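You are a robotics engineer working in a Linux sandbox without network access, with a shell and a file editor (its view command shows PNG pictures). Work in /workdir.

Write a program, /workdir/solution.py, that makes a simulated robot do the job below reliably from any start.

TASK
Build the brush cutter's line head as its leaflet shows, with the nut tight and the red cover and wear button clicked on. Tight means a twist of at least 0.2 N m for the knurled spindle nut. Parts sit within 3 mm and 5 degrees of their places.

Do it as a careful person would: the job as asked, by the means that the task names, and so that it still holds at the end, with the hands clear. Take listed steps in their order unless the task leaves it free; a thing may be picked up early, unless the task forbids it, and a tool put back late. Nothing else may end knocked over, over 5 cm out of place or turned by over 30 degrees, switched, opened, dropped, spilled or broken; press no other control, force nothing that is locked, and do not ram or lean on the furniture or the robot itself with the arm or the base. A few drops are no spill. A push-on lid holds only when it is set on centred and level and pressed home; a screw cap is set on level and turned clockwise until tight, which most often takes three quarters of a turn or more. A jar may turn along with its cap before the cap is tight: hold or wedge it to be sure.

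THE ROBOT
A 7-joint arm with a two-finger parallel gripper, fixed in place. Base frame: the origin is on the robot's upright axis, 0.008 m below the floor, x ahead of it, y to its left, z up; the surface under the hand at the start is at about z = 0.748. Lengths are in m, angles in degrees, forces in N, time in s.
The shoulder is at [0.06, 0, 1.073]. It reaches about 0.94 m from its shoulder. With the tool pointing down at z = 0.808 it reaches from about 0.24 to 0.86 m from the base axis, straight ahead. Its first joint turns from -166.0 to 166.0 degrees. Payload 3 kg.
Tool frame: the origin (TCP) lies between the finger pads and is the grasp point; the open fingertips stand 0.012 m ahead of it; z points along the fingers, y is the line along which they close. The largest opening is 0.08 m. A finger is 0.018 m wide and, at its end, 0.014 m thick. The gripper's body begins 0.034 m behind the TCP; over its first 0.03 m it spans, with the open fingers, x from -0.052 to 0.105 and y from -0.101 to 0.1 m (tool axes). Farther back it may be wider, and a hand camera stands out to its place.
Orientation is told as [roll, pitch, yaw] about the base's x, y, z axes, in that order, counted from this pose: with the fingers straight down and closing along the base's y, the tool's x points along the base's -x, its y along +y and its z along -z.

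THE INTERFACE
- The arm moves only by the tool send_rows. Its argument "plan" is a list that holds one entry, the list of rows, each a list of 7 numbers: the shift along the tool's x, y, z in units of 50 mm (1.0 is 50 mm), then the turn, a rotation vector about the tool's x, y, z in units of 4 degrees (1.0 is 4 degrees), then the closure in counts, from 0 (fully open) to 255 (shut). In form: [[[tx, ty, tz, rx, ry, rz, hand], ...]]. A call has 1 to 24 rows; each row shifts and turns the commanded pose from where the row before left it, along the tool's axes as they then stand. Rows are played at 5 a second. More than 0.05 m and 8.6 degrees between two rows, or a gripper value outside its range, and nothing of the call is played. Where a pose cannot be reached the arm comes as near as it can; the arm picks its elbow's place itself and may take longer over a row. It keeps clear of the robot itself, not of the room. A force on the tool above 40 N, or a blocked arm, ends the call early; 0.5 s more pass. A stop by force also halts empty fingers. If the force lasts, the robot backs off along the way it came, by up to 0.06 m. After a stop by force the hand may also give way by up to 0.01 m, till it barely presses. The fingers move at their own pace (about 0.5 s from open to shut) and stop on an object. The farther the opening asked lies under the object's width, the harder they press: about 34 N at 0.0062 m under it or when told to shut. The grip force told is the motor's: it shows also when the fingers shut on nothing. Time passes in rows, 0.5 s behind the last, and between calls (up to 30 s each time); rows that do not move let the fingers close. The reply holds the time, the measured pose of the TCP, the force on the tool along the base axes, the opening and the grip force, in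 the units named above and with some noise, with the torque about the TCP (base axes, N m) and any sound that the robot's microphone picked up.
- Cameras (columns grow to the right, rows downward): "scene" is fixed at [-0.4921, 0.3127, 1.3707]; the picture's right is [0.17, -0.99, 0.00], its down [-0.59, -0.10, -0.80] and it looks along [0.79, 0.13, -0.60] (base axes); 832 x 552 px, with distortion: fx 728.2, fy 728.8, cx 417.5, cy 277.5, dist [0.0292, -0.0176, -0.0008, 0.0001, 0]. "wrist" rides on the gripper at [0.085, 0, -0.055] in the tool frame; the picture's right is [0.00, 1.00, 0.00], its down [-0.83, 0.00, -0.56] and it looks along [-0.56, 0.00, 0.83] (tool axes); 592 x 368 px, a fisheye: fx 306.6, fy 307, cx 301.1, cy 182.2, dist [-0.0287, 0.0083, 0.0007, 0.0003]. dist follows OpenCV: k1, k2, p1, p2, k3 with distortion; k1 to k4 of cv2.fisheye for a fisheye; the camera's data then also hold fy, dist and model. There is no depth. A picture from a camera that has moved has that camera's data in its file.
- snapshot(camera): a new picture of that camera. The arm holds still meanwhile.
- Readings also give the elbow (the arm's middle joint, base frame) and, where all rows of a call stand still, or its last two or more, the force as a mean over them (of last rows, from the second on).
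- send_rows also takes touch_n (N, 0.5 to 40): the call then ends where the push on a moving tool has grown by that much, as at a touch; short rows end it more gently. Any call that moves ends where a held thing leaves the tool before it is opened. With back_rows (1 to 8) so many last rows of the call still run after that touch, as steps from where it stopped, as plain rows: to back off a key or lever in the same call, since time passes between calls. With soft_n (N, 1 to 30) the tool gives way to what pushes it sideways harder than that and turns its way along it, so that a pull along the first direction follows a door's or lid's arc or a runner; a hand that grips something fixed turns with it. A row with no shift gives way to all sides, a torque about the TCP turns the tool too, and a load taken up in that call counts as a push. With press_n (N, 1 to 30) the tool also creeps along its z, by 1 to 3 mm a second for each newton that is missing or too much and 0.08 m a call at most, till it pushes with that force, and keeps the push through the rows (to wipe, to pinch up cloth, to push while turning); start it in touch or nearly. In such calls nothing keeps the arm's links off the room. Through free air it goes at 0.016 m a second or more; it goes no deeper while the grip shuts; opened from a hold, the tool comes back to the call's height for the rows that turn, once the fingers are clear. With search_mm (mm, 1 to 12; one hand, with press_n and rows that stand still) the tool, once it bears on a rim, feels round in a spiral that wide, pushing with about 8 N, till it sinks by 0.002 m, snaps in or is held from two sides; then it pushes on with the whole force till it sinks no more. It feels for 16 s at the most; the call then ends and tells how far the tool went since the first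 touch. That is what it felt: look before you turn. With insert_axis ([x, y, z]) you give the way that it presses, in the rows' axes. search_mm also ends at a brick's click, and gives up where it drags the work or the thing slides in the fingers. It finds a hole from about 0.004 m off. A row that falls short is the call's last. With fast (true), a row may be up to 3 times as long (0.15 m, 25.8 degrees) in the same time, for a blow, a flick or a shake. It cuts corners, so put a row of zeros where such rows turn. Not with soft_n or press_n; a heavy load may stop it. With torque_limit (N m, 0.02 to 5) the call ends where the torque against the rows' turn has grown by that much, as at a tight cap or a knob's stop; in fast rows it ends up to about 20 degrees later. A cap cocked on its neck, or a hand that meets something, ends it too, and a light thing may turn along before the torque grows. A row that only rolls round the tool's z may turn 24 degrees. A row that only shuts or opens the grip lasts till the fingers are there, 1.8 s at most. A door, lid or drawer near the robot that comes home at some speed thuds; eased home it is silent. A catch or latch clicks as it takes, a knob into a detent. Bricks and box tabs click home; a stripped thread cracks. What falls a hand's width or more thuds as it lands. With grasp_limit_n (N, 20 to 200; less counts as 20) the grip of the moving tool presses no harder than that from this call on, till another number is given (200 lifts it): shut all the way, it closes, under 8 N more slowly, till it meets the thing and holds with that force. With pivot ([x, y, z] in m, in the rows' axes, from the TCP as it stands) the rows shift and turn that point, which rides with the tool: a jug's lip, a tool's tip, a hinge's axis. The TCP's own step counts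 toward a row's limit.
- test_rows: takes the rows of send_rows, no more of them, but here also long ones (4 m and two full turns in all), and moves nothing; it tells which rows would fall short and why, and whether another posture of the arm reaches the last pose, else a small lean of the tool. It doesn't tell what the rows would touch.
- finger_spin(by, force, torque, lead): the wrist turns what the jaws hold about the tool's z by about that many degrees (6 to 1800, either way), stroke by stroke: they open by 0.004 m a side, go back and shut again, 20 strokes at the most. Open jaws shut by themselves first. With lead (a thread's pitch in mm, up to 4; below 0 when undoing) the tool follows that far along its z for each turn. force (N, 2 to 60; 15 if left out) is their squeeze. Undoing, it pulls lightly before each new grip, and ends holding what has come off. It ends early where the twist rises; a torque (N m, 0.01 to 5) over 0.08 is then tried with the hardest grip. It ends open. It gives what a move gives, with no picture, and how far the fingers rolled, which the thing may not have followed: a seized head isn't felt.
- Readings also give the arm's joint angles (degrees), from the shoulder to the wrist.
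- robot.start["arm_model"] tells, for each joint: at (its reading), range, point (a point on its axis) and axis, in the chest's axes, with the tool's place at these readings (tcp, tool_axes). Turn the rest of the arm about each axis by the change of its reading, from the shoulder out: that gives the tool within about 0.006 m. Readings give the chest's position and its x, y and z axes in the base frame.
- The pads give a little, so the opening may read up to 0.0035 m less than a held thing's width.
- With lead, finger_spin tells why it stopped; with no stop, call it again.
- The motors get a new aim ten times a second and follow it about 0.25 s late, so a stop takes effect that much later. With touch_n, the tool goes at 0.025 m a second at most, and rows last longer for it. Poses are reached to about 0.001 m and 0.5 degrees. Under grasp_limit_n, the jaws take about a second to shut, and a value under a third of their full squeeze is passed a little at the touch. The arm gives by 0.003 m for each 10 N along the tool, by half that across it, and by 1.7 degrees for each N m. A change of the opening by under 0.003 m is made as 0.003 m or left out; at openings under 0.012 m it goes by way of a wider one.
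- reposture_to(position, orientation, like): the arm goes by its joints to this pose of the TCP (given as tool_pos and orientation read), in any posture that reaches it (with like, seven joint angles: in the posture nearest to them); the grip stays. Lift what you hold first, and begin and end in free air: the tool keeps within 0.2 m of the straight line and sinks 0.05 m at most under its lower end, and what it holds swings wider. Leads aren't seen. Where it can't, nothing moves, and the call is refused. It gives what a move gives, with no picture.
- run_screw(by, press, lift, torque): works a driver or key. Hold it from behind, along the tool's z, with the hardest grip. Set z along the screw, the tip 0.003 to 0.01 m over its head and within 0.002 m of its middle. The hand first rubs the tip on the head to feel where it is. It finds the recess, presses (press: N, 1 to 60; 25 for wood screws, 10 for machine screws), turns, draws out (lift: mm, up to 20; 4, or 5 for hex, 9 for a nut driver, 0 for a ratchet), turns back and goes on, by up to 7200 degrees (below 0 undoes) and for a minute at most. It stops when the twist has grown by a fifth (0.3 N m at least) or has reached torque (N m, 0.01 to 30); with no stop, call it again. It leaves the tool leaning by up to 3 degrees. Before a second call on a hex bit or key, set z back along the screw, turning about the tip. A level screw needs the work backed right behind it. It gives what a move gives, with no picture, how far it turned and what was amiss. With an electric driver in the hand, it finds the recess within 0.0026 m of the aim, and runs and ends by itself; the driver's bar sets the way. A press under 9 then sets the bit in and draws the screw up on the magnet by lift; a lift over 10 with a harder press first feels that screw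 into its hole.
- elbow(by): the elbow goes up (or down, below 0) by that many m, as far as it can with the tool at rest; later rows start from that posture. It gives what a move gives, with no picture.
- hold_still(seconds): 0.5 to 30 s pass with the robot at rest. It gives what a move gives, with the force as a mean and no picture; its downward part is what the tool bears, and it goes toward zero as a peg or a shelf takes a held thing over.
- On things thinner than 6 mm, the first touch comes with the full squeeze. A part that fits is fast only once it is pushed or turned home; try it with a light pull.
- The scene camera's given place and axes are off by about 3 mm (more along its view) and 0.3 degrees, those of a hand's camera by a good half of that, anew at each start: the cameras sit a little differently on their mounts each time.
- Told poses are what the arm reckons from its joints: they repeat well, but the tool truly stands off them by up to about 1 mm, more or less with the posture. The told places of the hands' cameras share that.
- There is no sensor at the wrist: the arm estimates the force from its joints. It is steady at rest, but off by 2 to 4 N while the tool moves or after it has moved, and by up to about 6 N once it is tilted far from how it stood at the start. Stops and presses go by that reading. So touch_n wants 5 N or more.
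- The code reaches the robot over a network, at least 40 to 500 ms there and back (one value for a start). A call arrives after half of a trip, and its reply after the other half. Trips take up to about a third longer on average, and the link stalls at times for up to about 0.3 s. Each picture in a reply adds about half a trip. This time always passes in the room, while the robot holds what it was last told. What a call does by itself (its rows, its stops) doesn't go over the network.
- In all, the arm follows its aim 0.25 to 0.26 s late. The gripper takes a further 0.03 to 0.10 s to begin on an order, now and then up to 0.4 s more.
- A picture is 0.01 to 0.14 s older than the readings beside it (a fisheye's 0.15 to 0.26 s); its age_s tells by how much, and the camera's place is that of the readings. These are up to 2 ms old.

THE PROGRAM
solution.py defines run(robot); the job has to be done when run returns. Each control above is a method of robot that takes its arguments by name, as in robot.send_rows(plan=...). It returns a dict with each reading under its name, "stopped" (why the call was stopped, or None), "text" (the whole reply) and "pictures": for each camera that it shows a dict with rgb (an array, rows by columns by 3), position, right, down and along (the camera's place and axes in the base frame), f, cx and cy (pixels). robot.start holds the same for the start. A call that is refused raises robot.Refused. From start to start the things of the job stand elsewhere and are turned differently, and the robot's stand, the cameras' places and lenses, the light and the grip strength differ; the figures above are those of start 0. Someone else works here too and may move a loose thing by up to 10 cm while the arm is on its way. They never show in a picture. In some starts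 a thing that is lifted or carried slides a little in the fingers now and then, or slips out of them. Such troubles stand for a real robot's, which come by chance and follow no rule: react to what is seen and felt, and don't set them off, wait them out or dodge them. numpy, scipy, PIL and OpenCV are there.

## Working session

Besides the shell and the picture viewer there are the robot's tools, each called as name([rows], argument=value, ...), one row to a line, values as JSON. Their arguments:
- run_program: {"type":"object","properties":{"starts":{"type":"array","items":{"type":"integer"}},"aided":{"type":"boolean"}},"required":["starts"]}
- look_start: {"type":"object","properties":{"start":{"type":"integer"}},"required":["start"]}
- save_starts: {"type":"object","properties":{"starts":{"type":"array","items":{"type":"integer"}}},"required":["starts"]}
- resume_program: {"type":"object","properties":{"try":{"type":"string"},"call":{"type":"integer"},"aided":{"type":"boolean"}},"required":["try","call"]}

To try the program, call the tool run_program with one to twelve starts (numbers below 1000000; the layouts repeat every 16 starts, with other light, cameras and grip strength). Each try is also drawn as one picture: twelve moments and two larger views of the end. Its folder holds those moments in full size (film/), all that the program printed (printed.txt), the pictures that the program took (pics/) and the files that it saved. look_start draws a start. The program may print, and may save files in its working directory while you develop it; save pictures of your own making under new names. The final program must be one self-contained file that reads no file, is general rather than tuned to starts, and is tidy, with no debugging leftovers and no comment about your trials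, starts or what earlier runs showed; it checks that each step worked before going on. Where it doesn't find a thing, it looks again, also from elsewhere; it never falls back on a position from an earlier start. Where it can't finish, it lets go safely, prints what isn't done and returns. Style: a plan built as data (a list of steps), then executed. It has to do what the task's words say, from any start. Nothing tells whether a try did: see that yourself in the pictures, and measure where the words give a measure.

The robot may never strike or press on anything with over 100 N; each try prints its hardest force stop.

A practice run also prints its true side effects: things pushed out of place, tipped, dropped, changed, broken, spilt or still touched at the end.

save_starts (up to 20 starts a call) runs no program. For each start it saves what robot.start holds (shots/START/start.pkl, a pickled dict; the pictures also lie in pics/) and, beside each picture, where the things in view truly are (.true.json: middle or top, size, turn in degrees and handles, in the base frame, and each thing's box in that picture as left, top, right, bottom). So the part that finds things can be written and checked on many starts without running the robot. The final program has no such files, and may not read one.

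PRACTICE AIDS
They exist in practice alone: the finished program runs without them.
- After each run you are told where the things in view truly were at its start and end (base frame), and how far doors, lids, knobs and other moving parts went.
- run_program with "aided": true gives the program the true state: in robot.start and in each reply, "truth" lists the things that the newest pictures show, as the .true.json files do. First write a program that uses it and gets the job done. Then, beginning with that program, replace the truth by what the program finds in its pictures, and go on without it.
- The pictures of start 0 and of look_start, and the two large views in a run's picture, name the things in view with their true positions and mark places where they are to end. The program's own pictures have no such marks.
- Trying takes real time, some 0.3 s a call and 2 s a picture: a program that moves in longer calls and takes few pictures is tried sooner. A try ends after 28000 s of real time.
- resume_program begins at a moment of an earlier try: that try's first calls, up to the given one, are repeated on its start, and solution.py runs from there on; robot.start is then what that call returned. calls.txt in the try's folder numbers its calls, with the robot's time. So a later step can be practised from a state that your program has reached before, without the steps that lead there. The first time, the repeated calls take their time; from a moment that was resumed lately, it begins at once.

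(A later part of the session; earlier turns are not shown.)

```bash
cd /workdir && cat src/20_vision.py src/30_find.py
```

```text
# ---------------------------------------------------------------- seeing

def sample(image, uv):
    """Bilinear values of an image at pixel positions of any array shape."""
    grid = uv.reshape(-1, uv.shape[-2], 2).astype(np.float32)
    values = cv2.remap(image, grid, None, cv2.INTER_LINEAR, borderMode=cv2.BORDER_REPLICATE)
    return values.reshape(uv.shape[:-1] + image.shape[2:])


class View:
    """One picture with its camera. `screens` are (shape, pose) pairs that may hide what is sought."""

    def __init__(self, picture, mount=None, screens=()):
        self.picture, self.screens = picture, list(screens)
        self.rgb = np.ascontiguousarray(picture["rgb"], np.uint8)
        axes = np.array([picture["right"], picture["down"], picture["along"]], float).T
        self.told = Pose(1000 * np.array(picture["position"]), Rotation.from_matrix(axes).as_matrix())
        self.remount(np.zeros(6) if mount is None else mount)
        r, g, b = cv2.split(np.log(cv2.GaussianBlur(self.rgb.astype(np.float32), (0, 0), 0.7) + 25))
        self.tone = cv2.merge([(r + g + b) / 3, 1.2 * (r - b), 1.2 * (g - (r + b) / 2)])
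        self.fields = {}

    def remount(self, mount):
        self.pose = self.told @ Pose().nudged(mount)

    def project(self, points, pose=None):
        q = (pose or self.pose).local(points)
        lens, k = self.picture, self.picture["dist"]
        x, y, z = q[..., 0], q[..., 1], q[..., 2]
        if lens["model"] == "fisheye":
            r = np.hypot(x, y) + 1e-9
            angle = np.arctan2(r, z)
            scale = angle * np.polyval([k[3], k[2], k[1], k[0], 1], angle * angle) / r
            u, v = x * scale, y * scale
        else:
            x, y = np.clip(x / np.maximum(z, 1), -1, 1), np.clip(y / np.maximum(z, 1), -1, 1)
            r2 = x * x + y * y
            scale = np.polyval([k[4], k[1], k[0], 1], r2)
            u = x * scale + 2 * k[2] * x * y + k[3] * (r2 + 2 * x * x)
            v = y * scale + 2 * k[3] * x * y + k[2] * (r2 + 2 * y * y)
        return np.stack([lens["cx"] + lens["f"] * u, lens["cy"] + lens["fy"] * v], axis=-1)

    def onto_level(self, uv, z):
        """Where the ray through a pixel meets the level z."""
        lens = self.picture
        matrix = np.array([[lens["f"], 0, lens["cx"]], [0, lens["fy"], lens["cy"]], [0, 0, 1]])
        undistort = cv2.fisheye.undistortPoints if lens["model"] == "fisheye" else cv2.undistortPoints
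        flat = undistort(np.array([[uv]], float), matrix, np.array(lens["dist"], float))
        ray = self.pose.R @ np.append(flat.ravel(), 1)
        return self.pose.p + ray * (z - self.pose.p[2]) / min(ray[2], -1e-3)

    def shows(self, uv, margin=4):
        rows, columns = self.rgb.shape[:2]
        u, v = uv[..., 0], uv[..., 1]
        inside = (u > margin) & (v > margin) & (u < columns - 1 - margin) & (v < rows - 1 - margin)
        if self.picture["model"] == "fisheye":
            inside &= np.hypot(u - self.picture["cx"], v - self.picture["cy"]) < 0.51 * columns
        return inside

    def unscreened(self, points):
        free = np.ones(len(points), bool)
        for screen, place in self.screens:
            free &= ~screen.hides(place.local(points), place.local(self.pose.p))
        return free

    def sees(self, points):
        return self.shows(self.project(points), 10) & self.unscreened(points)

    def busyness(self):
        """From 0 on the plain bench top to 1 on sharp detail."""
        energy = sum((cv2.Sobel(self.tone, cv2.CV_32F, dx, 1 - dx, ksize=5, scale=1 / 128) ** 2).sum(axis=2) for dx in (0, 1))
        return energy / (energy + 12 * np.median(energy) + 2e-4)

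    def colour_of(self, middle, radius):
        """Colour of a thing against the bench top round it."""
        a = np.radians(np.arange(0, 360, 6))
        around = sample(self.tone, self.project(middle + (radius + 25) * np.c_[np.cos(a), np.sin(a), 0 * a]))
        lighter = around[around[:, 0] >= np.percentile(around[:, 0], 30)]
        return np.median(sample(self.tone, self.project(middle + grid(0.8 * radius, radius / 8))), axis=0) - np.median(lighter, axis=0)

    def field(self, blur):
        """Edge direction at each pixel as a doubled-angle vector whose length is near 1 on a clear edge."""
        if blur not in self.fields:
            tone = cv2.GaussianBlur(self.tone, (0, 0), blur)
            gx, gy = (cv2.Sobel(tone, cv2.CV_32F, dx, 1 - dx, scale=0.125) for dx in (1, 0))
            xx, yy, xy = (gx * gx).sum(axis=2), (gy * gy).sum(axis=2), (gx * gy).sum(axis=2)
            energy = xx + yy
            level = 0.5 * energy + cv2.GaussianBlur(energy, (0, 0), 2.5 + blur) + 6 * np.median(energy) + 1e-4
            self.fields[blur] = cv2.merge([(xx - yy) / level, 2 * xy / level])
        return self.fields[blur]

    def edges(self, shape, pose):
        """The edges in sight: points in the shape's frame, their pixels and their normals in the picture."""
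        points, tangents = shape.edges_from(pose.local(self.pose.p))
        world = pose.apply(points)
        uv = self.project(world)
        along = self.project(pose.apply(points + 0.1 * tangents)) - uv
        size = np.linalg.norm(along, axis=1)
        keep = self.shows(uv) & (size > 0.03 * self.picture["f"] / length(pose.p - self.pose.p))
        keep[keep] = self.unscreened(world[keep])
        along = along[keep] / size[keep, None]
        return points[keep], uv[keep], np.c_[-along[:, 1], along[:, 0]]

    def agreement(self, uv, normals, blur):
        """How well the picture's edges run as the normals say, per point, from -1 to 1."""
        doubled = np.c_[normals[:, 0] ** 2 - normals[:, 1] ** 2, 2 * normals[:, 0] * normals[:, 1]]
        return (sample(self.field(blur), uv) * doubled.astype(np.float32)).sum(axis=-1)

    def nearest_edges(self, uv, normals, reach):
        """Distance in pixels, along each normal, to the likeliest edge, and a weight for it."""
        steps = np.arange(-reach - 1.0, reach + 1.01, 0.5)
        line = uv[:, None] + steps[None, :, None] * normals[:, None]
        aside = normals[:, None, ::-1] * (1, -1)
        profile = sum(sample(self.tone, line + k * aside) for k in (-1, 0, 1)) / 3
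        slope = np.linalg.norm(profile[:, 2:] - profile[:, :-2], axis=2)
        left, mid, right = slope[:, :-2], slope[:, 1:-1], slope[:, 2:]
        steps = steps[2:-2]
        merit = np.sqrt(mid) * ((mid >= left) & (mid > right)) * np.exp(-(steps / reach) ** 2)
        at = (np.arange(len(uv)), merit.argmax(axis=1))
        between = 0.25 * (right[at] - left[at]) / np.maximum(2 * mid[at] - left[at] - right[at], 1e-6)
        weight = (merit[at] > 0) * mid[at] ** 2 / (mid[at] ** 2 + 0.04 ** 2)
        return steps[at[1]] + np.clip(between, -0.25, 0.25), weight


def match(shape, pose, views, blur=0.6):
    """Mean agreement of the shape's edges with the pictures: about 0 for chance, over 0.4 for a good fit."""
    found = [view.agreement(uv, normals, blur) for view in views
             for _, uv, normals in [view.edges(shape, pose)] if len(uv)]
    return float(np.concatenate(found).mean()) if found else 0.0


def sweep(shape, poses, views, shifts, blur):
    """The best of all given poses under all given shifts, with its mean agreement."""
    best = (-1.0, poses[0])
    for pose in poses:
        total, count = np.zeros(len(shifts)), 0
        for view in views:
            points, uv, normals = view.edges(shape, pose)
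            if len(uv):
                thin = slice(None, None, 1 + len(uv) // 200)
                world = pose.apply(points[thin])
                rates = np.stack([view.project(world + axis) - uv[thin] for axis in np.eye(3)])
                total += view.agreement(uv[thin] + np.tensordot(shifts, rates, 1), normals[thin], blur).sum(axis=1)
                count += len(world)
        if count and total.max() / count > best[0]:
            best = (total.max() / count, pose.shifted(shifts[total.argmax()]))
    return best


def grid(reach, step, first=(1, 0, 0), second=(0, 1, 0)):
    """Shifts that fill a disc in the plane of two directions."""
    run = np.arange(-int(reach / step), int(reach / step) + 1) * step
    a, b = (v.ravel() for v in np.meshgrid(run, run))
    keep = np.hypot(a, b) <= reach + 1e-6
    return np.outer(a[keep], first) + np.outer(b[keep], second)


def edge_equations(shape, pose, view, reach):
    """Weighted linear equations for a nudge of the pose (first six columns) and of the camera (last six)."""
    points, uv, normals = view.edges(shape, pose)
    if not len(uv):
        return np.zeros((0, 12)), np.zeros(0), np.zeros(0)
    offsets, weights = view.nearest_edges(uv, normals, reach)
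    moved = [view.project(pose.nudged(step).apply(points)) for step in 0.01 * np.eye(6)]
    moved += [view.project(pose.apply(points), view.pose @ Pose().nudged(step)) for step in 0.01 * np.eye(6)]
    return ((np.array(moved) - uv) * normals).sum(axis=2).T / 0.01, offsets, weights


def robust_solve(rates, offsets, weights, reach, spread, drift):
    """Least squares that discounts outliers; each unknown, with its drift so far, is held to its spread."""
    answer, prior = np.zeros(rates.shape[1]), 1 / np.asarray(spread, float) ** 2
    for scale in (reach, reach / 2, reach / 3, reach / 3):
        trust = weights / (1 + ((offsets - rates @ answer) / scale) ** 2) ** 2
        answer = np.linalg.solve((rates.T * trust) @ rates + np.diag(prior), (rates.T * trust) @ offsets - prior * drift)
    return answer


def refine(shape, pose, views, spread, axes=np.eye(3), reaches=(4, 3, 2, 2)):
    """Fits the pose to the pictures. `spread` tells how free it is along and about the given axes."""
    basis, drift = np.kron(np.eye(2), axes), np.zeros(6)
    for reach in reaches:
        rates, offsets, weights = (np.concatenate(c) for c in zip(*(edge_equations(shape, pose, v, reach) for v in views)))
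        step = robust_solve(rates[:, :6] @ basis, offsets, weights, reach, spread, drift)
        pose, drift = pose.nudged(basis @ step), drift + step
    return pose


# ---------------------------------------------------------------- finding

FIXED = 1e-3
ON_BENCH = (10, 10, FIXED, FIXED, FIXED, 10)
LEVEL = (10, 10, 10, FIXED, FIXED, 10)
FREE = (10, 10, 10, 10, 10, 10)


def find_gear_head(view, level):
    """The best fit of the gear head to any green patch of the picture, if the bench is at about that level."""
    r, g, b = cv2.split(cv2.GaussianBlur(view.rgb, (0, 0), 1.5).astype(np.float32))
    green = cv2.morphologyEx(((g > 1.2 * r + 5) & (g > 1.1 * b)).astype(np.uint8), cv2.MORPH_CLOSE, np.ones((5, 5)))
    patches = cv2.findContours(green, cv2.RETR_EXTERNAL, cv2.CHAIN_APPROX_SIMPLE)[0]
    best = (0.0, None)
    for patch in sorted(patches, key=cv2.contourArea, reverse=True)[:4]:
        middle = view.onto_level(cv2.minAreaRect(patch)[0], level + 8) - 8 * UP
        if cv2.contourArea(patch) < 200 or length(middle[:2]) > 1000:
            continue
        guesses = [Pose.upright(middle, yaw) @ Pose((0, -29, 0)) for yaw in range(0, 360, 5)]
        pose = refine(GEAR_HEAD, sweep(GEAR_HEAD, guesses, [view], grid(36, 2.5), 1.3)[1], [view], ON_BENCH)
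        best = max(best, (match(GEAR_HEAD, pose, [view]), pose), key=lambda fit: fit[0])
    return best


def find_leaflet(views, head):
    """Fit of the leaflet's card, which leans back behind the gear head; the origin is the middle of its foot."""
    guesses = [head @ Pose.upright((x, 170, 0), yaw) @ LEAFLET_SLOPE for x in (-60, 30, 120) for yaw in range(-30, 31, 2)]
    pose = sweep(LEAFLET, guesses, views, grid(80, 4), 1.8)[1]
    guesses = [pose.nudged(np.r_[0, 0, 0, UP * yaw]) for yaw in np.arange(-3, 3.1, 0.5)]
    pose = refine(LEAFLET, sweep(LEAFLET, guesses, views, grid(16, 1.5), 1.3)[1], views, LEVEL)
    return match(LEAFLET, pose, views, 1.3), pose


def calibrate(views, head, mount, height_spread, reaches):
    """Fits the gear head's pose and the error of the wrist camera's mount together."""
    spread = (10, 10, height_spread, FIXED, FIXED, 5, 1, 1, 1.5, 0.1, 0.1, 0.1)
    for view in views:
        view.remount(mount)
    for reach in reaches:
        rates, offsets, weights = (np.concatenate(c) for c in zip(*(edge_equations(GEAR_HEAD, head, v, reach) for v in views)))
        step = robust_solve(rates, offsets, weights, reach, spread, np.r_[np.zeros(6), mount])
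        head, mount = head.nudged(step[:6]), mount + step[6:]
        for view in views:
            view.remount(mount)
    return head, mount


def nearest_views(views, point, count=2):
    """The closest views that have the point in plain sight."""
    around = point + grid(10, 10)
    return sorted((v for v in views if v.sees(around).all()), key=lambda v: length(v.pose.p - point))[:count]


class Chart:
    """A map of the bench top, made from some views, that tells where there is any detail."""
    CELL = 3.0

    def __init__(self, views, frame, low, high):
        self.views = views
        x, y = np.meshgrid(*(np.arange(a, b, self.CELL) for a, b in zip(low, high)))
        self.places = frame.apply(np.stack([x, y, 0 * x], axis=-1))
        points = self.places + 12 * UP
        total, weights = np.zeros(x.shape), np.full(x.shape, 1e-3)
        for view in views:
            weight = view.sees(points.reshape(-1, 3)).reshape(x.shape) * (300 / np.linalg.norm(points - view.pose.p, axis=2)) ** 4
            total, weights = total + weight * sample(view.busyness(), view.project(points)), weights + weight
        self.detail = (total / weights).astype(np.float32)

    def spots(self, radius, room):
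        """Places where a blob of about that radius stands out, each with its strength from 0 to 1; the strongest first.

        `room` gives the distance of points from the things that are known already.
        """
        size = 0.7 * (radius + 4) / self.CELL
        unknown = room(self.places.reshape(-1, 3) + 3 * UP).reshape(self.detail.shape) > 3
        xx, yy, xy = (ndimage.gaussian_filter(self.detail * unknown, size, order, mode="nearest") for order in ((0, 2), (2, 0), (1, 1)))
        strength = -6 * size ** 2 * ((xx + yy) / 2 + np.hypot((xx - yy) / 2, xy))
        peaks = (strength == ndimage.maximum_filter(strength, int(size) + 2)) & (strength > 0.1)
        return sorted(zip(self.places[peaks], np.minimum(strength[peaks], 1)), key=lambda spot: -spot[1])

    def crowded(self):
        """The places that are taken up by something."""
        return self.places[cv2.GaussianBlur(self.detail, (0, 0), 3) > 0.5]


def fit_resting(shape, lie, place, views, reach):
    """Fits a shape that lies as the rotation vector says, in any direction, within reach of a place."""
    pixel = length(views[0].pose.p - place) / views[0].picture["f"]
    yaws = range(0, 180, 15) if shape is EYELET or lie[1] % 180 == lie[0] == 0 else range(0, 360, 15)
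    plainly_round = shape is not EYELET and len(yaws) == 12
    for guesses, shifts, blur in (((0,) if plainly_round else yaws, grid(reach, max(1.3 * pixel, reach / 22)), 1.0),
                                  ((0,) if plainly_round and not shape.keyed else yaws, grid(3 * pixel, 0.6 * pixel), 0.6)):
        pose = sweep(shape, [shape.resting(place, turn(UP * yaw) @ turn(lie)) for yaw in guesses], views, shifts, blur)[1]
        place = np.array([*shape.middle(pose)[:2], place[2]])
    return refine(shape, pose, views, ON_BENCH, reaches=(3, 2, 2, 2))


def has_colour(part, pose, view):
    colour = view.colour_of(pose.apply(0.6 * part.shape.height * UP), part.shape.radius)
    return bool(np.all((colour > part.colour[0]) & (colour < part.colour[1])))


def find_part(part, lies, chart, room):
    """Fits of the part at the chart's spots, as (score, pose), the likeliest first."""
    fits, shape = [], part.shape
    for place, strength in chart.spots(shape.radius, room)[:16]:
        views = nearest_views(chart.views, place + 10 * UP)
        if views:
            poses = [fit_resting(shape, lie, place, views, 0.9 * shape.radius + 2) for lie in lies]
            score, pose = max(((match(shape, pose, views), pose) for pose in poses), key=lambda fit: fit[0])
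            if room(shape.middle(pose)[None])[0] > 0.5 * shape.radius - 2 and (pose.tilt > 1 or has_colour(part, pose, views[0])):
                fits.append((score * (strength if shape.radius < 12 else 1), pose))
    return sorted((fit for fit in fits if fit[0] > 0.25 * part.least_match), key=lambda fit: -fit[0])


def fit_near(shape, pose, views, shifts, spread, turns):
    """Fits a shape that lies as the pose says, but for one of the shifts and, if that would show, of the turns."""
    turns = turns if shape.keyed or 10 < pose.tilt < 170 else (0,)
    guesses = [pose.nudged(np.r_[0, 0, 0, UP * yaw]) for yaw in turns]
    guesses = [guess.shifted(shape.middle(pose) - shape.middle(guess)) for guess in guesses]
    pose = refine(shape, sweep(shape, guesses, views, shifts, 1.0)[1], views, spread)
    return match(shape, pose, views), pose


def stacked(shifts, heights):
    return np.vstack([shifts + height * UP for height in heights])
```

```bash
cd /workdir && cat src/40_arm.py src/50_room.py src/60_job.py
```

```text
# ---------------------------------------------------------------- the arm

FINGERS_DOWN = np.diag([-1.0, 1.0, -1.0])
FINGERTIP = 12.0
WIDEST = 80.0
CAMERA_AT = np.array([85.0, 0.0, -55.0])
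CAMERA_ALONG = np.array([-0.56, 0.0, 0.828])
GIVE_PER_NEWTON = 0.33


def tool_axes(yaw, lean=0.0):
    """Fingers down with the camera facing along yaw; a lean swings the fingers that way too."""
    return turn(UP * yaw) @ turn((0, -lean, 0)) @ FINGERS_DOWN


def swing_and_yaw(axes):
    """Splits the tool's axes into a yaw and the level rotation vector that then leans it."""
    normal = np.cross(-UP, axes[:, 2])
    swing = normal * np.degrees(np.arctan2(length(normal), -axes[2, 2])) / max(length(normal), 1e-9)
    return swing, Pose(R=turn(-swing) @ axes @ FINGERS_DOWN).yaw


def fingers(gap):
    """The two fingers in the tool's frame."""
    return Shape([prism for side in (-1, 1) for prism in (
        Prism(-8, FINGERTIP + 0.5, hx=10, hy=8, y=side * (gap / 2 + 7.5)),
        Prism(-20, -8, hx=10, hy=10, y=side * (gap / 2 + 13)),
        Prism(-40, -20, hx=12, hy=16, y=side * (gap / 2 + 15)))], spacing=20)


def hand_points(gap):
    """Points on the outside of fingers, gripper, camera and wrist, in the tool's frame."""
    points = [(x, side * (gap / 2 + y), z) for side in (-1, 1) for x in (-9, 0, 9)
              for y, z in ((0, 12), (7, 12), (14, 12), (16, -5), (21, -18), (27, -30))]
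    points += [(x, y, z) for x, z in ((-22, -34), (0, -34), (22, -34), (-32, -80), (32, -80)) for y in np.linspace(-102, 102, 15)]
    points += [(x, y, z) for x, z in ((65, -45), (85, -34), (107, -45), (115, -70), (-52, -50), (-52, -95)) for y in (-22, 0, 22)]
    points += [(r * np.cos(a), r * np.sin(a), z) for r, z in ((90, -125), (70, -230)) for a in np.radians(range(0, 360, 20))]
    return np.array(points, float)


class Arm:
    """Moves the tool between poses, and keeps track of both the commanded pose (aim) and the measured one."""

    def __init__(self, robot):
        self.robot = robot
        model = robot.start["arm_model"]
        joints, tcp, last_axis = 1000 * np.array(model["point"]), 1000 * np.array(model["tcp"]), np.array(model["axis"][6])
        self.shoulder = 1000 * np.array(robot.start["chest position"]) + joints[1]
        self.stretch = length(joints[3] - joints[1]) + length(joints[5] - joints[3])
        self.tool_length = float((tcp - joints[5]) @ last_axis)
        self.wrist_offset = length(np.cross(tcp - joints[5], last_axis))
        self.twist_range = (15 - model["range"][6][1], -15 - model["range"][6][0])
        self.read(robot.start)
        self.aim, self.opening = self.pose, WIDEST

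    def read(self, reply):
        self.reply = reply
        axes = Rotation.from_euler("xyz", reply["orientation"], degrees=True).as_matrix() @ FINGERS_DOWN
        self.pose = Pose(1000 * np.array(reply["tool_pos"]), axes)
        self.gap = 1000 * reply["finger_gap"]
        self.force = np.array(reply.get("mean force", reply["force"]))

    def outward(self, point):
        return heading(point - self.shoulder)

    def twist(self, pose):
        """The tool's yaw against the outward direction, which the last joint has to make up."""
        middle = np.mean(self.twist_range)
        return wrap(swing_and_yaw(pose.R)[1] - self.outward(pose.p) - middle) + middle

    def spare_reach(self, pose):
        along = pose.R[:, 2]
        out = pose.p - self.tool_length * along - self.shoulder
        return self.stretch - np.hypot(out @ along, length(np.cross(out, along)) - self.wrist_offset)

    def reaches(self, pose):
        wrist = pose.p - self.tool_length * pose.R[:, 2] - self.shoulder
        outward_lean = pose.R[:2, 2] @ wrist[:2] / length(wrist[:2])
        return (self.spare_reach(pose) > 4 and length(wrist[:2]) > 230 + 900 * np.clip(outward_lean, 0, 0.4)
                and self.twist_range[0] <= self.twist(pose) <= self.twist_range[1])

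    def between(self, start, end, step):
        """Poses on the straight way from start to end, each within a row of the one before."""
        (swing0, yaw0), (swing1, _) = swing_and_yaw(start.R), swing_and_yaw(end.R)
        yaw_by = self.twist(end) - self.twist(start) + wrap(self.outward(end.p) - self.outward(start.p))
        count = int(np.ceil(max(length(end.p - start.p) / step, np.hypot(yaw_by, length(swing1 - swing0)) / 7.5, 1)))
        return [Pose(start.p + t * (end.p - start.p), turn(swing0 + t * (swing1 - swing0)) @ tool_axes(yaw0 + t * yaw_by))
                for t in np.arange(1, count + 1) / count]

    def rows(self, poses):
        steps = [a.inverse() @ b for a, b in zip([self.aim, *poses], poses)]
        closure = round(255 * (1 - self.opening / WIDEST))
        return [[*(step.p / 50).tolist(), *(turn_of(step.R) / 4).tolist(), closure] for step in steps]

    def way(self, stations, step):
        return [pose for a, b in zip([self.aim, *stations], stations) for pose in self.between(a, b, step)]

    def can_follow(self, *stations):
        """Asks the robot whether its joints allow the way through these poses."""
        poses = self.way(stations, 60)
        return "fall short" not in self.robot.test_rows(plan=[self.rows(poses[::-1 - len(poses) // 24][::-1])])["text"]

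    def play(self, poses, **options):
        """Sends the poses as rows. Returns why the robot stopped early, or None."""
        for first in range(0, len(poses), 24):
            batch = poses[first:first + 24]
            self.read(self.robot.send_rows(plan=[self.rows(batch)], **options))
            self.aim, stopped = batch[-1], self.reply["stopped"]
            if stopped or "press_n" in options:
                self.recover_aim()
            if stopped and "left the tool" in stopped:
                raise Trouble("it slipped out of the fingers")
            if stopped:
                return stopped
        return None

    def recover_aim(self):
        """Works out the commanded pose after a call that changed it by itself."""
        if "now the measured one" in self.reply["text"]:
            self.aim = self.pose
            return
        near = length((self.aim.p - self.pose.p)[:2]) < 1.2
        level = self.pose.p[2] - GIVE_PER_NEWTON * max(self.force[2] - 2, 0)
        aligned = length(turn_of(self.aim.R.T @ self.pose.R)) < 2
        self.aim = Pose([*(self.aim if near else self.pose).p[:2], level], (self.aim if aligned else self.pose).R)

    def move(self, *stations, step=45.0):
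        """Moves through free air by way of the given poses. Returns whether it got there."""
        poses = self.way(stations, step)
        stopped = self.play(poses + poses[-1:])
        miss = np.r_[self.pose.p - self.aim.p, turn_of(self.pose.R @ self.aim.R.T)]
        self.aim = self.aim.nudged(miss * (0.3 if length(miss) < 1.5 else 1))
        if stopped:
            raise Trouble(f"the arm was {stopped}")
        return length(miss) < 3

    def feel(self, shift, force=6.0, step=1.5):
        """Moves straight until the tool meets something. Returns whether it did."""
        poses = self.between(self.aim, self.aim.shifted(shift), step)
        return bool(self.play(poses[:-24], touch_n=force) or self.play(poses[-24:], touch_n=force))

    def roll(self, angle, step=24.0):
        """Turns the tool about its own axis, clockwise as seen along the fingers."""
        count = int(np.ceil(abs(angle) / step))
        if self.play([self.aim @ Pose(R=turn(UP * angle * k / count)) for k in range(1, count + 1)]):
            raise Trouble("the hand was stopped as it turned")

    def open_to(self, opening):
        self.opening = float(np.clip(opening, 0, WIDEST))
        self.play([self.aim])


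# ---------------------------------------------------------------- the bench

def box_distance(points, low, high):
    beyond = np.maximum(np.array(low) - points, points - np.array(high))
    return np.linalg.norm(np.maximum(beyond, 0), axis=-1) + np.minimum(beyond.max(axis=-1), 0)


def ring_distance(points, middle, inner, outer, top):
    radial = np.linalg.norm(points[:, :2] - middle[:2], axis=1)
    return box_distance(np.c_[radial, points[:, 2]], (inner, 0), (outer, top))


def part_distance(points, shape, pose):
    """Distances to the upright cylinder round a part; the standing housing counts as hollow."""
    outline, middle = pose.apply(shape.rims), shape.middle(pose)
    radius, top = np.linalg.norm((outline - middle)[:, :2], axis=1).max(), outline[:, 2].max()
    if shape is HOUSING and pose.tilt < 5:
        return np.minimum(ring_distance(points, middle, radius - 3, radius, top), ring_distance(points, middle, -radius, radius, pose.p[2]))
    return ring_distance(points, middle, -radius, radius, top)


class Bench:
    """What is known of the things on the bench, and how much room they leave."""

    def __init__(self):
        self.head = None
        self.leaflet = None
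        self.loose = {}
        self.fitted = {}
        self.last_seen = {}
        self.clutter = KDTree(np.zeros((0, 2)))

    @property
    def level(self):
        return self.head.p[2]

    def parts(self, without=None):
        return [(part.shape, pose) for part, pose in (self.loose | self.fitted).items() if part is not without]

    def screens(self, without=None):
        """What may hide a part from the camera."""
        return [(GEAR_HEAD, self.head), (LEAFLET, self.leaflet), *self.parts(without)]

    def distances(self, points, without=None):
        """How far each point is from the nearest of leaflet, gear head, parts and other things."""
        on_head = self.head.local(points)
        stand = self.leaflet @ LEAFLET_SLOPE.inverse()
        distances = [np.maximum(box_distance(stand.local(points), (-210, 0, -50), (210, 195, 262)), self.leaflet.local(points)[:, 2]) - 5,
                     box_distance(on_head, (-57, -42, 0), (57, 100, 11)),
                     box_distance(on_head, (-26, -26, 0), (26, 108, 52)),
                     ring_distance(points, self.head.p, -8, 8, self.level + GEAR_HEAD.height),
                     box_distance(np.c_[np.minimum(self.clutter.query(points[:, :2])[0], 999), on_head[:, 2]], (-3, 0), (3, 40))]
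        distances += [part_distance(points, shape, pose) for shape, pose in self.parts(without)]
        return np.min(distances, axis=0)

    def room(self, points, without=None):
        return float(self.distances(points, without).min())

    def note_clutter(self, places):
        """Keeps those of the places that no known thing accounts for, to stay clear of them."""
        self.clutter = KDTree(np.vstack([self.clutter.data, places[self.distances(places + 3 * UP) > 25, :2]]))

    def room_along(self, poses, body, without=None):
        return self.room(np.vstack([pose.apply(body) for pose in poses]), without)


# ---------------------------------------------------------------- getting about and looking

NOMINAL_LEVEL = 745.0
WORK_AREA = ((-430, -330), (480, 360))
SURVEY_POINTS = ((-230, 130), (-230, -110), (0, -130), (220, -130), (220, 60), (0, 80))


class Scout:
    """The arm and its cameras at the bench."""

    def __init__(self, robot):
        self.robot, self.arm, self.bench = robot, Arm(robot), Bench()
        self.mount = np.zeros(6)
        self.load = np.zeros((0, 3))

    def snapshot(self, screens=()):
        picture = self.robot.snapshot(camera="wrist")["pictures"]["wrist"]
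        return View(picture, self.mount, [(fingers(self.arm.gap), self.arm.pose), *screens])

    def travel(self, target, without=None):
        """Goes up, across and down to the target, by the shortest of a few ways that keep clear of everything."""
        arm, bench, start = self.arm, self.bench, self.arm.aim
        body = np.vstack([hand_points(max(arm.gap, arm.opening)), self.load])
        wanted = min(15, bench.room_along([start, target], body, without) - 1)
        backs = [np.zeros(3)] + [-distance * bench.head.R[:, 1] for distance in (80, 160)]
        ways = []
        for rise in (0, 30, 60, 100, 160, 240):
            height = max(start.p[2], target.p[2]) + rise
            over = [pose.shifted(UP * (height - pose.p[2])) for pose in (start, target)]
            for back in backs:
                detour = [pose.shifted(back) for pose in over if bench.head.local(pose.p)[1] > 20 and back.any()]
                stations = [start] + [self.within_reach(pose) for pose in (over[0], *detour, over[1])] + [target]
                legs = [(a, b) for a, b in zip(stations, stations[1:]) if length(a.p - b.p) + length(a.R - b.R) > 1e-3]
                room = bench.room_along([start] + [p for a, b in legs for p in arm.between(a, b, 12)], body, without)
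                ways.append((max(wanted - room, 0), sum(length(a.p - b.p) for a, b in legs), [b for _, b in legs]))
            if min(way[0] for way in ways) == 0:
                break
        lack, _, stations = min(ways, key=lambda way: way[:2])
        if lack > 10:
            raise Trouble("there is no clear way for the hand")
        return arm.move(*stations, target, step=30 if len(self.load) else 45)

    def within_reach(self, pose):
        """The pose, drawn in toward the shoulder as far as it has to be."""
        inward = turn(UP * self.arm.outward(pose.p)) @ (-2, 0, 0)
        for _ in range(150):
            if self.arm.spare_reach(pose) > 4:
                break
            pose = pose.shifted(inward)
        return pose

    def look_at(self, point, distance, yaw=0.0, screens=()):
        """A wrist picture of the point from about that distance, facing as nearly by yaw off outward as there is room for."""
        arm = self.arm
        body, options = hand_points(max(arm.gap, arm.opening)), []
        for farther in (0, 40, 100):
            for lean in (0, 12, 24):
                for aside in range(-180, 180, 15):
                    axes = tool_axes(arm.outward(point) + yaw + aside, lean)
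                    ideal = Pose(point - axes @ (CAMERA_AT + (distance + farther) * CAMERA_ALONG), axes)
                    pose = self.within_reach(ideal)
                    options.append((abs(aside) + 3 * lean + 2 * farther + 2 * length(pose.p - ideal.p), pose))
        for _, pose in sorted(options, key=lambda option: option[0]):
            if arm.reaches(pose) and self.bench.room_along([pose], body) > 15:
                self.travel(pose)
                return self.snapshot(screens)
        raise Trouble("there is no room to take a look")

    def sight_gear_head(self):
        """Finds the gear head and the leaflet roughly, from afar."""
        for view in self.distant_views():
            score, head = find_gear_head(view, NOMINAL_LEVEL)
            if score > 0.35:
                self.bench.head, self.bench.leaflet = head, find_leaflet([view], head)[1]
                return
        raise Trouble("the gear head is not in sight")

    def distant_views(self):
        """The scene camera's pictures, then the wrist camera's from along an arc at the starting height."""
        yield View(self.robot.start["pictures"]["scene"])
        yield self.snapshot()
        first = self.arm.outward(self.arm.pose.p)
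        for yaw in np.clip(first + np.array([0, -35, -70, -35, 0, 35, 70]), -150, 150):
            place = self.arm.shoulder + turn(UP * yaw) @ (420, 0, 0)
            self.arm.move(Pose([*place[:2], self.arm.aim.p[2]], tool_axes(yaw)))
            yield self.snapshot()
            yield View(self.robot.snapshot(camera="scene")["pictures"]["scene"])

    def measure_gear_head(self):
        """Looks at the spindle from four sides and touches its top; this also calibrates the wrist camera."""
        arm, bench = self.arm, self.bench
        view = self.look_at(bench.head.apply((0, 20, 30)), 260)
        guesses = [bench.head.nudged(np.r_[UP * dz, UP * yaw]) for dz in range(-24, 25, 4) for yaw in (-3, 0, 3)]
        head = refine(GEAR_HEAD, sweep(GEAR_HEAD, guesses, [view], grid(45, 2), 1.3)[1], [view], LEVEL)
        if match(GEAR_HEAD, head, [view]) < 0.35:
            raise Trouble("the gear head is not where it seemed to be")
        bench.leaflet, bench.head = bench.leaflet.shifted(head.p - bench.head.p), head
        views = [view] + [self.look_at(head.apply(UP * 60), 145, yaw) for yaw in (180, 90, -90, 0)]
        head, mount = calibrate(views, head, self.mount, 10, (14, 12, 10, 8, 6, 4, 3, 2, 2))
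        outward = arm.outward(head.p)
        arm.opening = 0
        arm.move(Pose(head.apply(UP * (SPINDLE_TOP + FINGERTIP + 14)), tool_axes(outward)))
        if not arm.feel(-24 * UP, step=1):
            raise Trouble("the spindle's top was not felt")
        rise = arm.pose.p[2] - FINGERTIP - SPINDLE_TOP - head.p[2]
        head = head.shifted(rise * UP)
        mount[:3] += rise * UP @ view.told.R
        arm.move(arm.aim.shifted(10 * UP))
        arm.open_to(WIDEST)
        for yaw in (-90, 0, 180, 90):
            arm.move(Pose(head.apply(UP * SPINDLE_TOP), tool_axes(outward + yaw)))
            views.append(self.snapshot())
        head, mount = calibrate(views, head, mount, FIXED, (6, 4, 3, 2, 2, 2))
        if min(match(GEAR_HEAD, head, [view]) for view in views) < 0.3:
            raise Trouble("the views of the gear head do not agree")
        bench.head, self.mount = head, mount

    def chart_bench(self):
        """Looks over the whole work area."""
        bench = self.bench
        views = [self.look_at(bench.head.apply((x, y, 0)), 290, screens=bench.screens()) for x, y in SURVEY_POINTS]
        return Chart(views, bench.head, *WORK_AREA)

    def chart_around(self, point):
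        """Looks over the bench round a point, from three sides."""
        place = np.array([*point[:2], self.bench.level])
        views = [self.look_at(place, 270, yaw, self.bench.screens()) for yaw in (-70, 70, 0)]
        return Chart(views, Pose(place), (-170, -170), (170, 170))

    def survey(self):
        """Finds the parts on the bench, and whatever else stands there."""
        bench, chart = self.bench, self.chart_bench()
        bench.leaflet = find_leaflet([View(view.picture, self.mount, view.screens[:2]) for view in chart.views], bench.head)[1]
        for part in PLAINEST_FIRST:
            self.identify(part, chart, [STANDING])
        bench.note_clutter(chart.crowded())

    def identify(self, part, chart, lies):
        """Picks the part out on the chart, with a closer look where there is doubt. Returns whether it is there."""
        for score, pose in find_part(part, lies, chart, self.bench.distances)[:4]:
            if score < 0.5 or pose.tilt > 1 or part.shape is EYELET:
                score, pose = self.examine(part, part.shape.middle(pose), lies)
            if score > part.least_match:
                self.bench.loose[part] = pose
                return True
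        return False

    def examine(self, part, point, lies):
        """How the part would best fit what lies at the point, seen closely from two sides."""
        shape, place = part.shape, np.array([*point[:2], self.bench.level])
        views = [self.look_at(point, 130 + shape.radius, yaw, self.bench.screens()) for yaw in (-40, 40)]
        poses = [fit_resting(shape, lie, place, views, 10) for lie in lies]
        return max(((match(shape, pose, views), pose) for pose in poses), key=lambda fit: fit[0])

    def search_for(self, part):
        """Finds a part that is not where it was: round its last known place first, then all over the bench."""
        lies, last = [STANDING, *part.tipped], self.bench.last_seen.get(part)
        if not (last is not None and self.identify(part, self.chart_around(last), lies) or self.identify(part, self.chart_bench(), lies)):
            raise Trouble("it is nowhere to be seen")
```

```bash
cd /workdir && cat src/70_hand.py src/80_fit.py
```

```text
# ---------------------------------------------------------------- taking and carrying

HOVER = 55.0
LEANS = (0, -12, 12, -24, 24, -34, -44)
FARTHEST_LEANS = (25, -50)


@dataclass
class Grasp:
    """A tool pose in which the fingers, coming down with that opening, shut on something that wide."""
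    tool: Pose
    width: float
    lean: float = 0.0
    opening: float = WIDEST
    cost: float = np.inf


def grasps(part, pose, lean):
    """The ways to shut the fingers on the part as it lies, with the tool at that lean."""
    shape, a = part.shape, np.radians(abs(lean))
    over_tips = FINGERTIP * np.cos(a) + 9 * np.sin(a)
    if pose.tilt < 30 and shape is HOUSING:
        return [Grasp(pose @ Pose.upright((0, 0, 0), side + by) @ Pose((0, 47.2, part.tips + over_tips), tool_axes(yaw, lean)), part.width, lean)
                for side in (0, 180) for by in range(-45, 46, 15) for yaw in (0, 180)]
    if pose.tilt < 30:
        ways = [(yaw, part.width if yaw % 180 else 17) for yaw in range(0, 360, 90)] if shape is EYELET else [
            (yaw, part.width) for yaw in range(0, 360, 10)]
        return [Grasp(pose @ Pose(UP * (part.tips + over_tips), tool_axes(yaw, lean)), width, lean) for yaw, width in ways]
    if shape is EYELET:
        ways = [(heading(axis) + side, width) for axis, width in zip(pose.R.T, (10, 17, 19)) if abs(axis[2]) < 0.5 for side in (-90, 90)]
    else:
        width = part.width if shape is KNOB else 2 * shape.radius
        ways = [(heading(pose.R[:, 2]) + yaw, width) for yaw in range(0, 360, 180 if pose.tilt < 165 else 10) if width < WIDEST]
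    point = pose.apply(0.6 * shape.height * UP)
    point[2] = max(point[2] + 3, shape.lowest(pose) + 1.5 + over_tips)
    return [Grasp(Pose(point, tool_axes(yaw, lean)), width, lean) for yaw, width in ways]


def righted(pose, grasp):
    """The part's axes once the tool that holds it has swung over from its one farthest lean to the other."""
    return turn(grasp.tool.R[:, 1] * (2 * grasp.lean - sum(FARTHEST_LEANS))) @ pose.R


def ranked(options):
    """The options that are possible at all, the cheapest first."""
    return sorted((option for option in options if np.isfinite(option.cost)), key=lambda option: option.cost)


def least_cost(options):
    return options[0].cost if options else np.inf


@dataclass
class Hold:
    """A part in the fingers, with its pose in the tool's frame and the offset at which the camera sees it there."""
    part: Part
    pose: Pose
    bias: np.ndarray


class Handler(Scout):
    """Picks parts up, keeps track of how they sit in the fingers, and puts them down."""

    def __init__(self, robot):
        super().__init__(robot)
        self.hold = None

    def rated(self, grasp, without=None, plays=(16, 10, 6)):
        """The grasp with its best opening and its cost, which is infinite where the hand cannot come down to it."""
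        arm, tool, options = self.arm, grasp.tool, [replace(grasp, cost=np.inf)]
        way = [tool, tool.shifted(20 * UP), self.within_reach(tool.shifted(HOVER * UP))]
        if all(arm.reaches(pose) for pose in way):
            for play in plays:
                opening = min(grasp.width + play, WIDEST)
                room = self.bench.room_along(way, hand_points(opening), without)
                cost = abs(arm.twist(tool)) / 10 + abs(grasp.lean) + 2 * max(0, 15 - room) + 1.2 * (plays[0] - play)
                options.append(replace(grasp, opening=opening, cost=cost if room > 2 else np.inf))
                if room > 15:
                    break
        return min(options, key=lambda option: option.cost)

    def seatings(self, part, held, seat):
        """Tool poses, at hovering height over the seat, from which the part held that way can go down on it."""
        tools = [seat.shifted(HOVER * UP) @ Pose.upright((0, 0, 0), yaw) @ held.inverse() for yaw in range(0, 360, 180 if part.shape.keyed else 10)]
        return ranked(self.rated(Grasp(tool, part.width), part, plays=(6,)) for tool in tools)

    def useful_grasps(self, part, pose, seat):
        """Grasps with which a standing part can be fitted, or a tipped one can be turned toward upright."""
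        if pose.tilt > 30:
            return ranked(self.rated(grasp, part) for lean in FARTHEST_LEANS for grasp in grasps(part, pose, lean)
                          if Pose(R=righted(pose, grasp)).tilt < max(pose.tilt - 60, 25))
        options = ranked(self.rated(grasp, part) for grasp in grasps(part, pose, 0) if grasp.width == part.width and pose.tilt < 3)
        for grasp in options if part.shape.keyed else ():
            grasp.cost += 2 * least_cost(self.seatings(part, grasp.tool.inverse() @ pose, seat))
        return ranked(options)

    def first_in_reach(self, options):
        return next((grasp for grasp in options[:12] if self.arm.can_follow(grasp.tool.shifted(20 * UP), grasp.tool)), None)

    def fetch(self, part, seat):
        """Takes the part as its fitting needs; if it cannot be taken so, it is first moved or stood up."""
        for _ in range(8):
            if part not in self.bench.loose:
                self.search_for(part)
            pose = self.bench.loose[part]
            useful = self.first_in_reach(self.useful_grasps(part, pose, seat))
            grasp = useful or self.first_in_reach(ranked(self.rated(g, part) for lean in LEANS for g in grasps(part, pose, lean)))
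            if not grasp:
                raise Trouble("the fingers cannot get at it")
            if not self.take(part, grasp):
                continue
            if pose.tilt > 30:
                self.put_down(righted(pose, grasp) if useful else pose.R, seat)
            elif useful:
                return
            else:
                self.put_down(np.eye(3), seat)
        raise Trouble("it could not be taken the right way")

    def take(self, part, grasp):
        """Picks the part up. Returns False if a last look shows that the grasp has to be planned anew."""
        arm, bench, shape = self.arm, self.bench, part.shape
        planned = bench.loose[part]
        arm.opening = WIDEST
        self.travel(self.within_reach(grasp.tool.shifted(HOVER * UP)))
        score, pose = fit_near(shape, planned, [self.snapshot(bench.screens(part))], grid(8, 0.5), ON_BENCH, range(-90, 90, 6))
        bench.loose[part], bench.last_seen[part] = pose, planned.p
        if score < part.least_match:
            del bench.loose[part]
            return False
        if length(pose.p - planned.p) > 4 or length(turn_of(pose.R @ planned.R.T)) > 10:
            return False
        tool = pose @ planned.inverse() @ grasp.tool
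        clear = pose.apply(shape.rims)[:, 2].max() + FINGERTIP + 8 - tool.p[2]
        arm.opening = grasp.opening
        if not arm.move(tool.shifted(clear * UP)) or arm.feel(-clear * UP, force=7, step=3):
            raise Trouble("the fingers did not get round it")
        arm.open_to(0)
        if abs(arm.gap - grasp.width) > (2.5 if pose.tilt < 30 else 6):
            raise Trouble("the fingers did not get hold of it")
        view = self.snapshot(bench.screens(part))
        held = arm.pose.inverse() @ pose
        if shape is not HOUSING:
            held.p[1] -= shape.middle(held)[1]
        self.hold = Hold(part, held, np.zeros(6))
        self.hold.bias = self.slip_in(view)
        self.load = held.apply(shape.rims[::4])
        del bench.loose[part]
        arm.move(arm.aim.shifted(max(clear, 20) * UP), step=10)
        return True

    def slip_in(self, view):
        """How far the picture shows the held part from where it should be, as a nudge in the tool's axes."""
        tool, held, shape = self.arm.pose, self.hold.pose, self.hold.part.shape
        pose = sweep(shape, [tool @ held], [view], stacked(grid(0.7, 0.35), np.arange(-12, 2, 0.3)), 1.0)[1]
        pose = refine(shape, pose, [view], (0.1, 1, 3, FIXED, 0.3, FIXED), tool.R)
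        seen = tool.inverse() @ pose
        match(shape, pose, [view])
        return np.r_[seen.p - held.p, turn_of(seen.R @ held.R.T)] - self.hold.bias

    def check_hold(self):
        """Looks whether the part has slid in the fingers, and allows for it."""
        slip = self.slip_in(self.snapshot())
        if abs(slip[2]) > 0.7:
            self.hold.pose = self.hold.pose.nudged(slip)

    def free_spots(self, part):
        """Places in front of the leaflet, in easy reach, where there is room to put the part down; the best first."""
        bench = self.bench
        spots = bench.head.apply([(x, y, 0) for x in range(-240, 241, 20) for y in range(-140, 61, 20)])
        room = bench.distances(spots + 3 * UP) - part.shape.radius
        reach = np.linalg.norm((spots - self.arm.shoulder)[:, :2], axis=1)
        cost = 3 * np.maximum(45 - room, 0) + np.maximum(np.abs(reach - 570) - 110, 0) + np.linalg.norm(spots - self.arm.pose.p, axis=1) / 20
        return [spots[i] for i in np.argsort(cost)[:60] if room[i] > 8]

    def put_down(self, axes, seat=None):
        """Puts the held part on a free spot, tilted as the axes say; with a seat, so that it can be taken usefully."""
        arm, part = self.arm, self.hold.part
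        shape, to_tool = part.shape, self.hold.pose.inverse()
        for spot in self.free_spots(part):
            poses = [shape.resting(spot, turn(UP * yaw) @ axes) for yaw in range(0, 360, 20)]
            options = ranked(self.rated(Grasp(pose @ to_tool, arm.gap)) for pose in poses)
            for option in options if seat and (shape is EYELET or axes[2, 2] < 0.8) else ():
                option.cost += least_cost(self.useful_grasps(part, settled(part, option.tool @ self.hold.pose), seat))
            release = self.first_in_reach(ranked(options))
            if release:
                break
        else:
            raise Trouble("there is no room to put it down")
        pose = release.tool @ self.hold.pose
        self.travel(release.tool.shifted(18 * UP))
        arm.feel(-23 * UP, force=5, step=1)
        self.let_go(release.opening, 30)
        self.bench.loose[part] = settled(part, pose)

    def let_go(self, opening, rise):
        self.arm.open_to(opening)
        self.hold, self.load = None, np.zeros((0, 3))
        self.arm.move(self.within_reach(self.arm.aim.shifted(rise * UP)), step=15)


def settled(part, pose):
    """How a part comes to rest when it is let go in that pose."""
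    shape, axes = part.shape, pose.R
    tilt = min((Pose(R=turn(lie)).tilt for lie in (STANDING, *part.tipped)), key=lambda tilt: abs(tilt - pose.tilt))
    hinge = np.cross(UP, axes[:, 2])
    return shape.resting(np.array([*shape.middle(pose)[:2], shape.lowest(pose)]), turn(hinge * (tilt - pose.tilt) / max(length(hinge), 1e-9)) @ axes)


# ---------------------------------------------------------------- fitting

THREAD_PITCH = 1.25
STROKE = 240.0
TIGHT = 0.2


@dataclass(frozen=True)
class Step:
    """One picture of the leaflet: a part, and the height of its foot over the bench once it is fitted.

    The part first meets the work with its foot at `entry`. In the fingers it may stop up to `slack` over
    its seat; `fasten`, if any, then brings it home.
    """
    part: Part
    height: float
    entry: float
    slack: float
    fasten: object = None
    aside: float = 0.0


class Fitter(Handler):
    """Carries out the steps of the plan."""

    def carry_out(self, step):
        """Fits the step's part, starting over after a mishap."""
        for tries_left in reversed(range(6)):
            try:
                seat = self.seat_of(step)
                self.fetch(step.part, seat)
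                self.set_on(step, seat)
                if step.fasten:
                    step.fasten(self, seat)
                self.let_go(step.part.width + 7, 45)
                self.inspect(step.part, seat)
                return
            except Trouble as trouble:
                print(f"{step.part.name}: {trouble}")
                self.free_hand()
                if not tries_left:
                    raise

    def seat_of(self, step):
        """The eyelets' seats go with the housing, which has some play on the spindle."""
        base = self.bench.fitted[SPOOL_HOUSING] if step.aside else self.bench.head
        return Pose([*base.apply((step.aside, 0, 0))[:2], self.bench.level + step.height], base.R)

    def height_over(self, seat):
        return (self.arm.pose @ self.hold.pose).p[2] - seat.p[2]

    def over_seat(self, step, seat, height):
        options = self.seatings(step.part, self.hold.pose, seat)
        if not options:
            raise Trouble("it sits in the fingers so that it cannot be fitted")
        return options[0].tool.shifted((height - HOVER) * UP)

    def set_on(self, step, seat):
        """Lowers the held part on its seat; where it lands on a rim, the hand feels round for the way in."""
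        arm, lead = self.arm, step.entry - step.height
        self.travel(self.over_seat(step, seat, lead + 18))
        self.check_hold()
        arm.move(self.over_seat(step, seat, lead + 4))
        arm.feel(-(lead + 8) * UP)
        for _ in range(2):
            if self.height_over(seat) > step.slack:
                arm.play([arm.aim] * 2, press_n=9, search_mm=4)
        if self.height_over(seat) > step.slack:
            raise Trouble("it does not go down on its seat")

    def screw_down(self, seat):
        """Runs the nut down the stud, stroke by stroke, until the wrist feels that it is tight."""
        arm = self.arm
        strokes = int(np.ceil(self.height_over(seat) / THREAD_PITCH * 360 / STROKE))
        level, lowest = arm.pose.p[2] - 0.8, arm.pose.p[2] - self.height_over(seat)
        axis = (arm.pose @ self.hold.pose).p[:2]
        for stroke in range(strokes + 6):
            arm.open_to(SPINDLE_NUT.width + 7)
            arm.roll(arm.twist(arm.aim) - STROKE / 2 - 20)
            arm.move(Pose([*axis, max(level, lowest)], tool_axes(arm.outward(seat.p) + STROKE / 2 + 20)))
            if stroke >= strokes and self.greatest_twist() > TIGHT:
                return
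            arm.open_to(0)
            arm.roll(arm.twist(arm.aim) + STROKE / 2 - 20)
            level -= THREAD_PITCH * STROKE / 360
        raise Trouble("it does not get tight")

    def greatest_twist(self):
        """Turns slowly, first with open fingers and then gripping. Returns the most twist that gripping added, in N m."""
        arm, twists = self.arm, []
        for count in range(34):
            if count == 12:
                arm.open_to(0)
            arm.roll(2)
            twists.append(arm.reply["ft_torque"][2])
        return np.convolve(twists[12:], np.ones(4) / 4, "valid").max() - np.mean(twists[2:12])

    def press_home(self, seat):
        """Presses straight down until the part clicks."""
        arm = self.arm
        arm.play([arm.aim] * 15, press_n=30)
        clicked = "click" in arm.reply["text"]
        arm.move(arm.pose)
        return clicked

    def push_home(self, seat):
        """Lets go of the button and presses it in with the shut fingers."""
        arm = self.arm
        self.let_go(WEAR_BUTTON.width + 8, 22)
        arm.open_to(0)
        arm.feel(-20 * UP)
        self.press_home(seat)
        arm.move(arm.aim.shifted(10 * UP))

    def inspect(self, part, seat):
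        """Looks from two sides whether the part sits on its seat."""
        bench, shape = self.bench, part.shape
        self.arm.opening = WIDEST
        views = [self.look_at(shape.middle(seat), 150, yaw, bench.screens(part)) for yaw in (45, -45)]
        score, pose = fit_near(shape, seat, views, stacked(grid(3, 0.5), range(-2, 16)), LEVEL, range(-12, 13, 2))
        bench.fitted[part] = Pose([*pose.p[:2], seat.p[2]], pose.R)
        note('INSPECT', part.name, round(score, 2), seat.local(pose.p), round(wrap(pose.yaw - seat.yaw), 1))

    def free_hand(self):
        """Puts down what the fingers still hold, and lifts them clear."""
        arm, hold = self.arm, self.hold
        if hold:
            self.bench.last_seen[hold.part] = arm.pose.p
        if hold and arm.opening == 0 and arm.gap > 2:
            try:
                arm.move(self.within_reach(arm.aim.shifted(45 * UP)), step=10)
                self.put_down(settled(hold.part, arm.pose @ hold.pose).R)
                return
            except Trouble as trouble:
                print(f"{hold.part.name}: {trouble}")
        self.let_go(arm.gap + 6, 45)


PLAN = [
    Step(GRASS_CUP, height=50, entry=81, slack=1.7),
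    Step(DRIVE_PLATE, height=53, entry=81, slack=10),
    Step(SPOOL_HOUSING, height=65, entry=81, slack=2),
    Step(SPINDLE_NUT, height=69, entry=101, slack=9.8, fasten=Fitter.screw_down),
    Step(FIRST_EYELET, height=82, entry=101, slack=5, aside=-44.25),
    Step(SECOND_EYELET, height=82, entry=101, slack=5, aside=44.25),
    Step(BUMP_SPRING, height=85, entry=101, slack=2.5),
    Step(LINE_SPOOL, height=69, entry=107, slack=3),
    Step(BUMP_KNOB, height=97, entry=107, slack=3),
    Step(SPOOL_COVER, height=96, entry=125, slack=6, fasten=Fitter.press_home),
    Step(WEAR_BUTTON, height=119, entry=125, slack=7, fasten=Fitter.push_home),
]


def run(robot):
    fitter, to_do = Fitter(robot), list(PLAN)
    try:
        fitter.sight_gear_head()
        fitter.measure_gear_head()
        fitter.survey()
        while to_do:
            fitter.carry_out(to_do[0])
            to_do.pop(0)
        print("The line head is built.")
    except (Trouble, robot.Refused) as trouble:
        print(f"Stopped: {trouble}. Not fitted: {', '.join(step.part.name for step in to_do)}.")
    fitter.free_hand()
```

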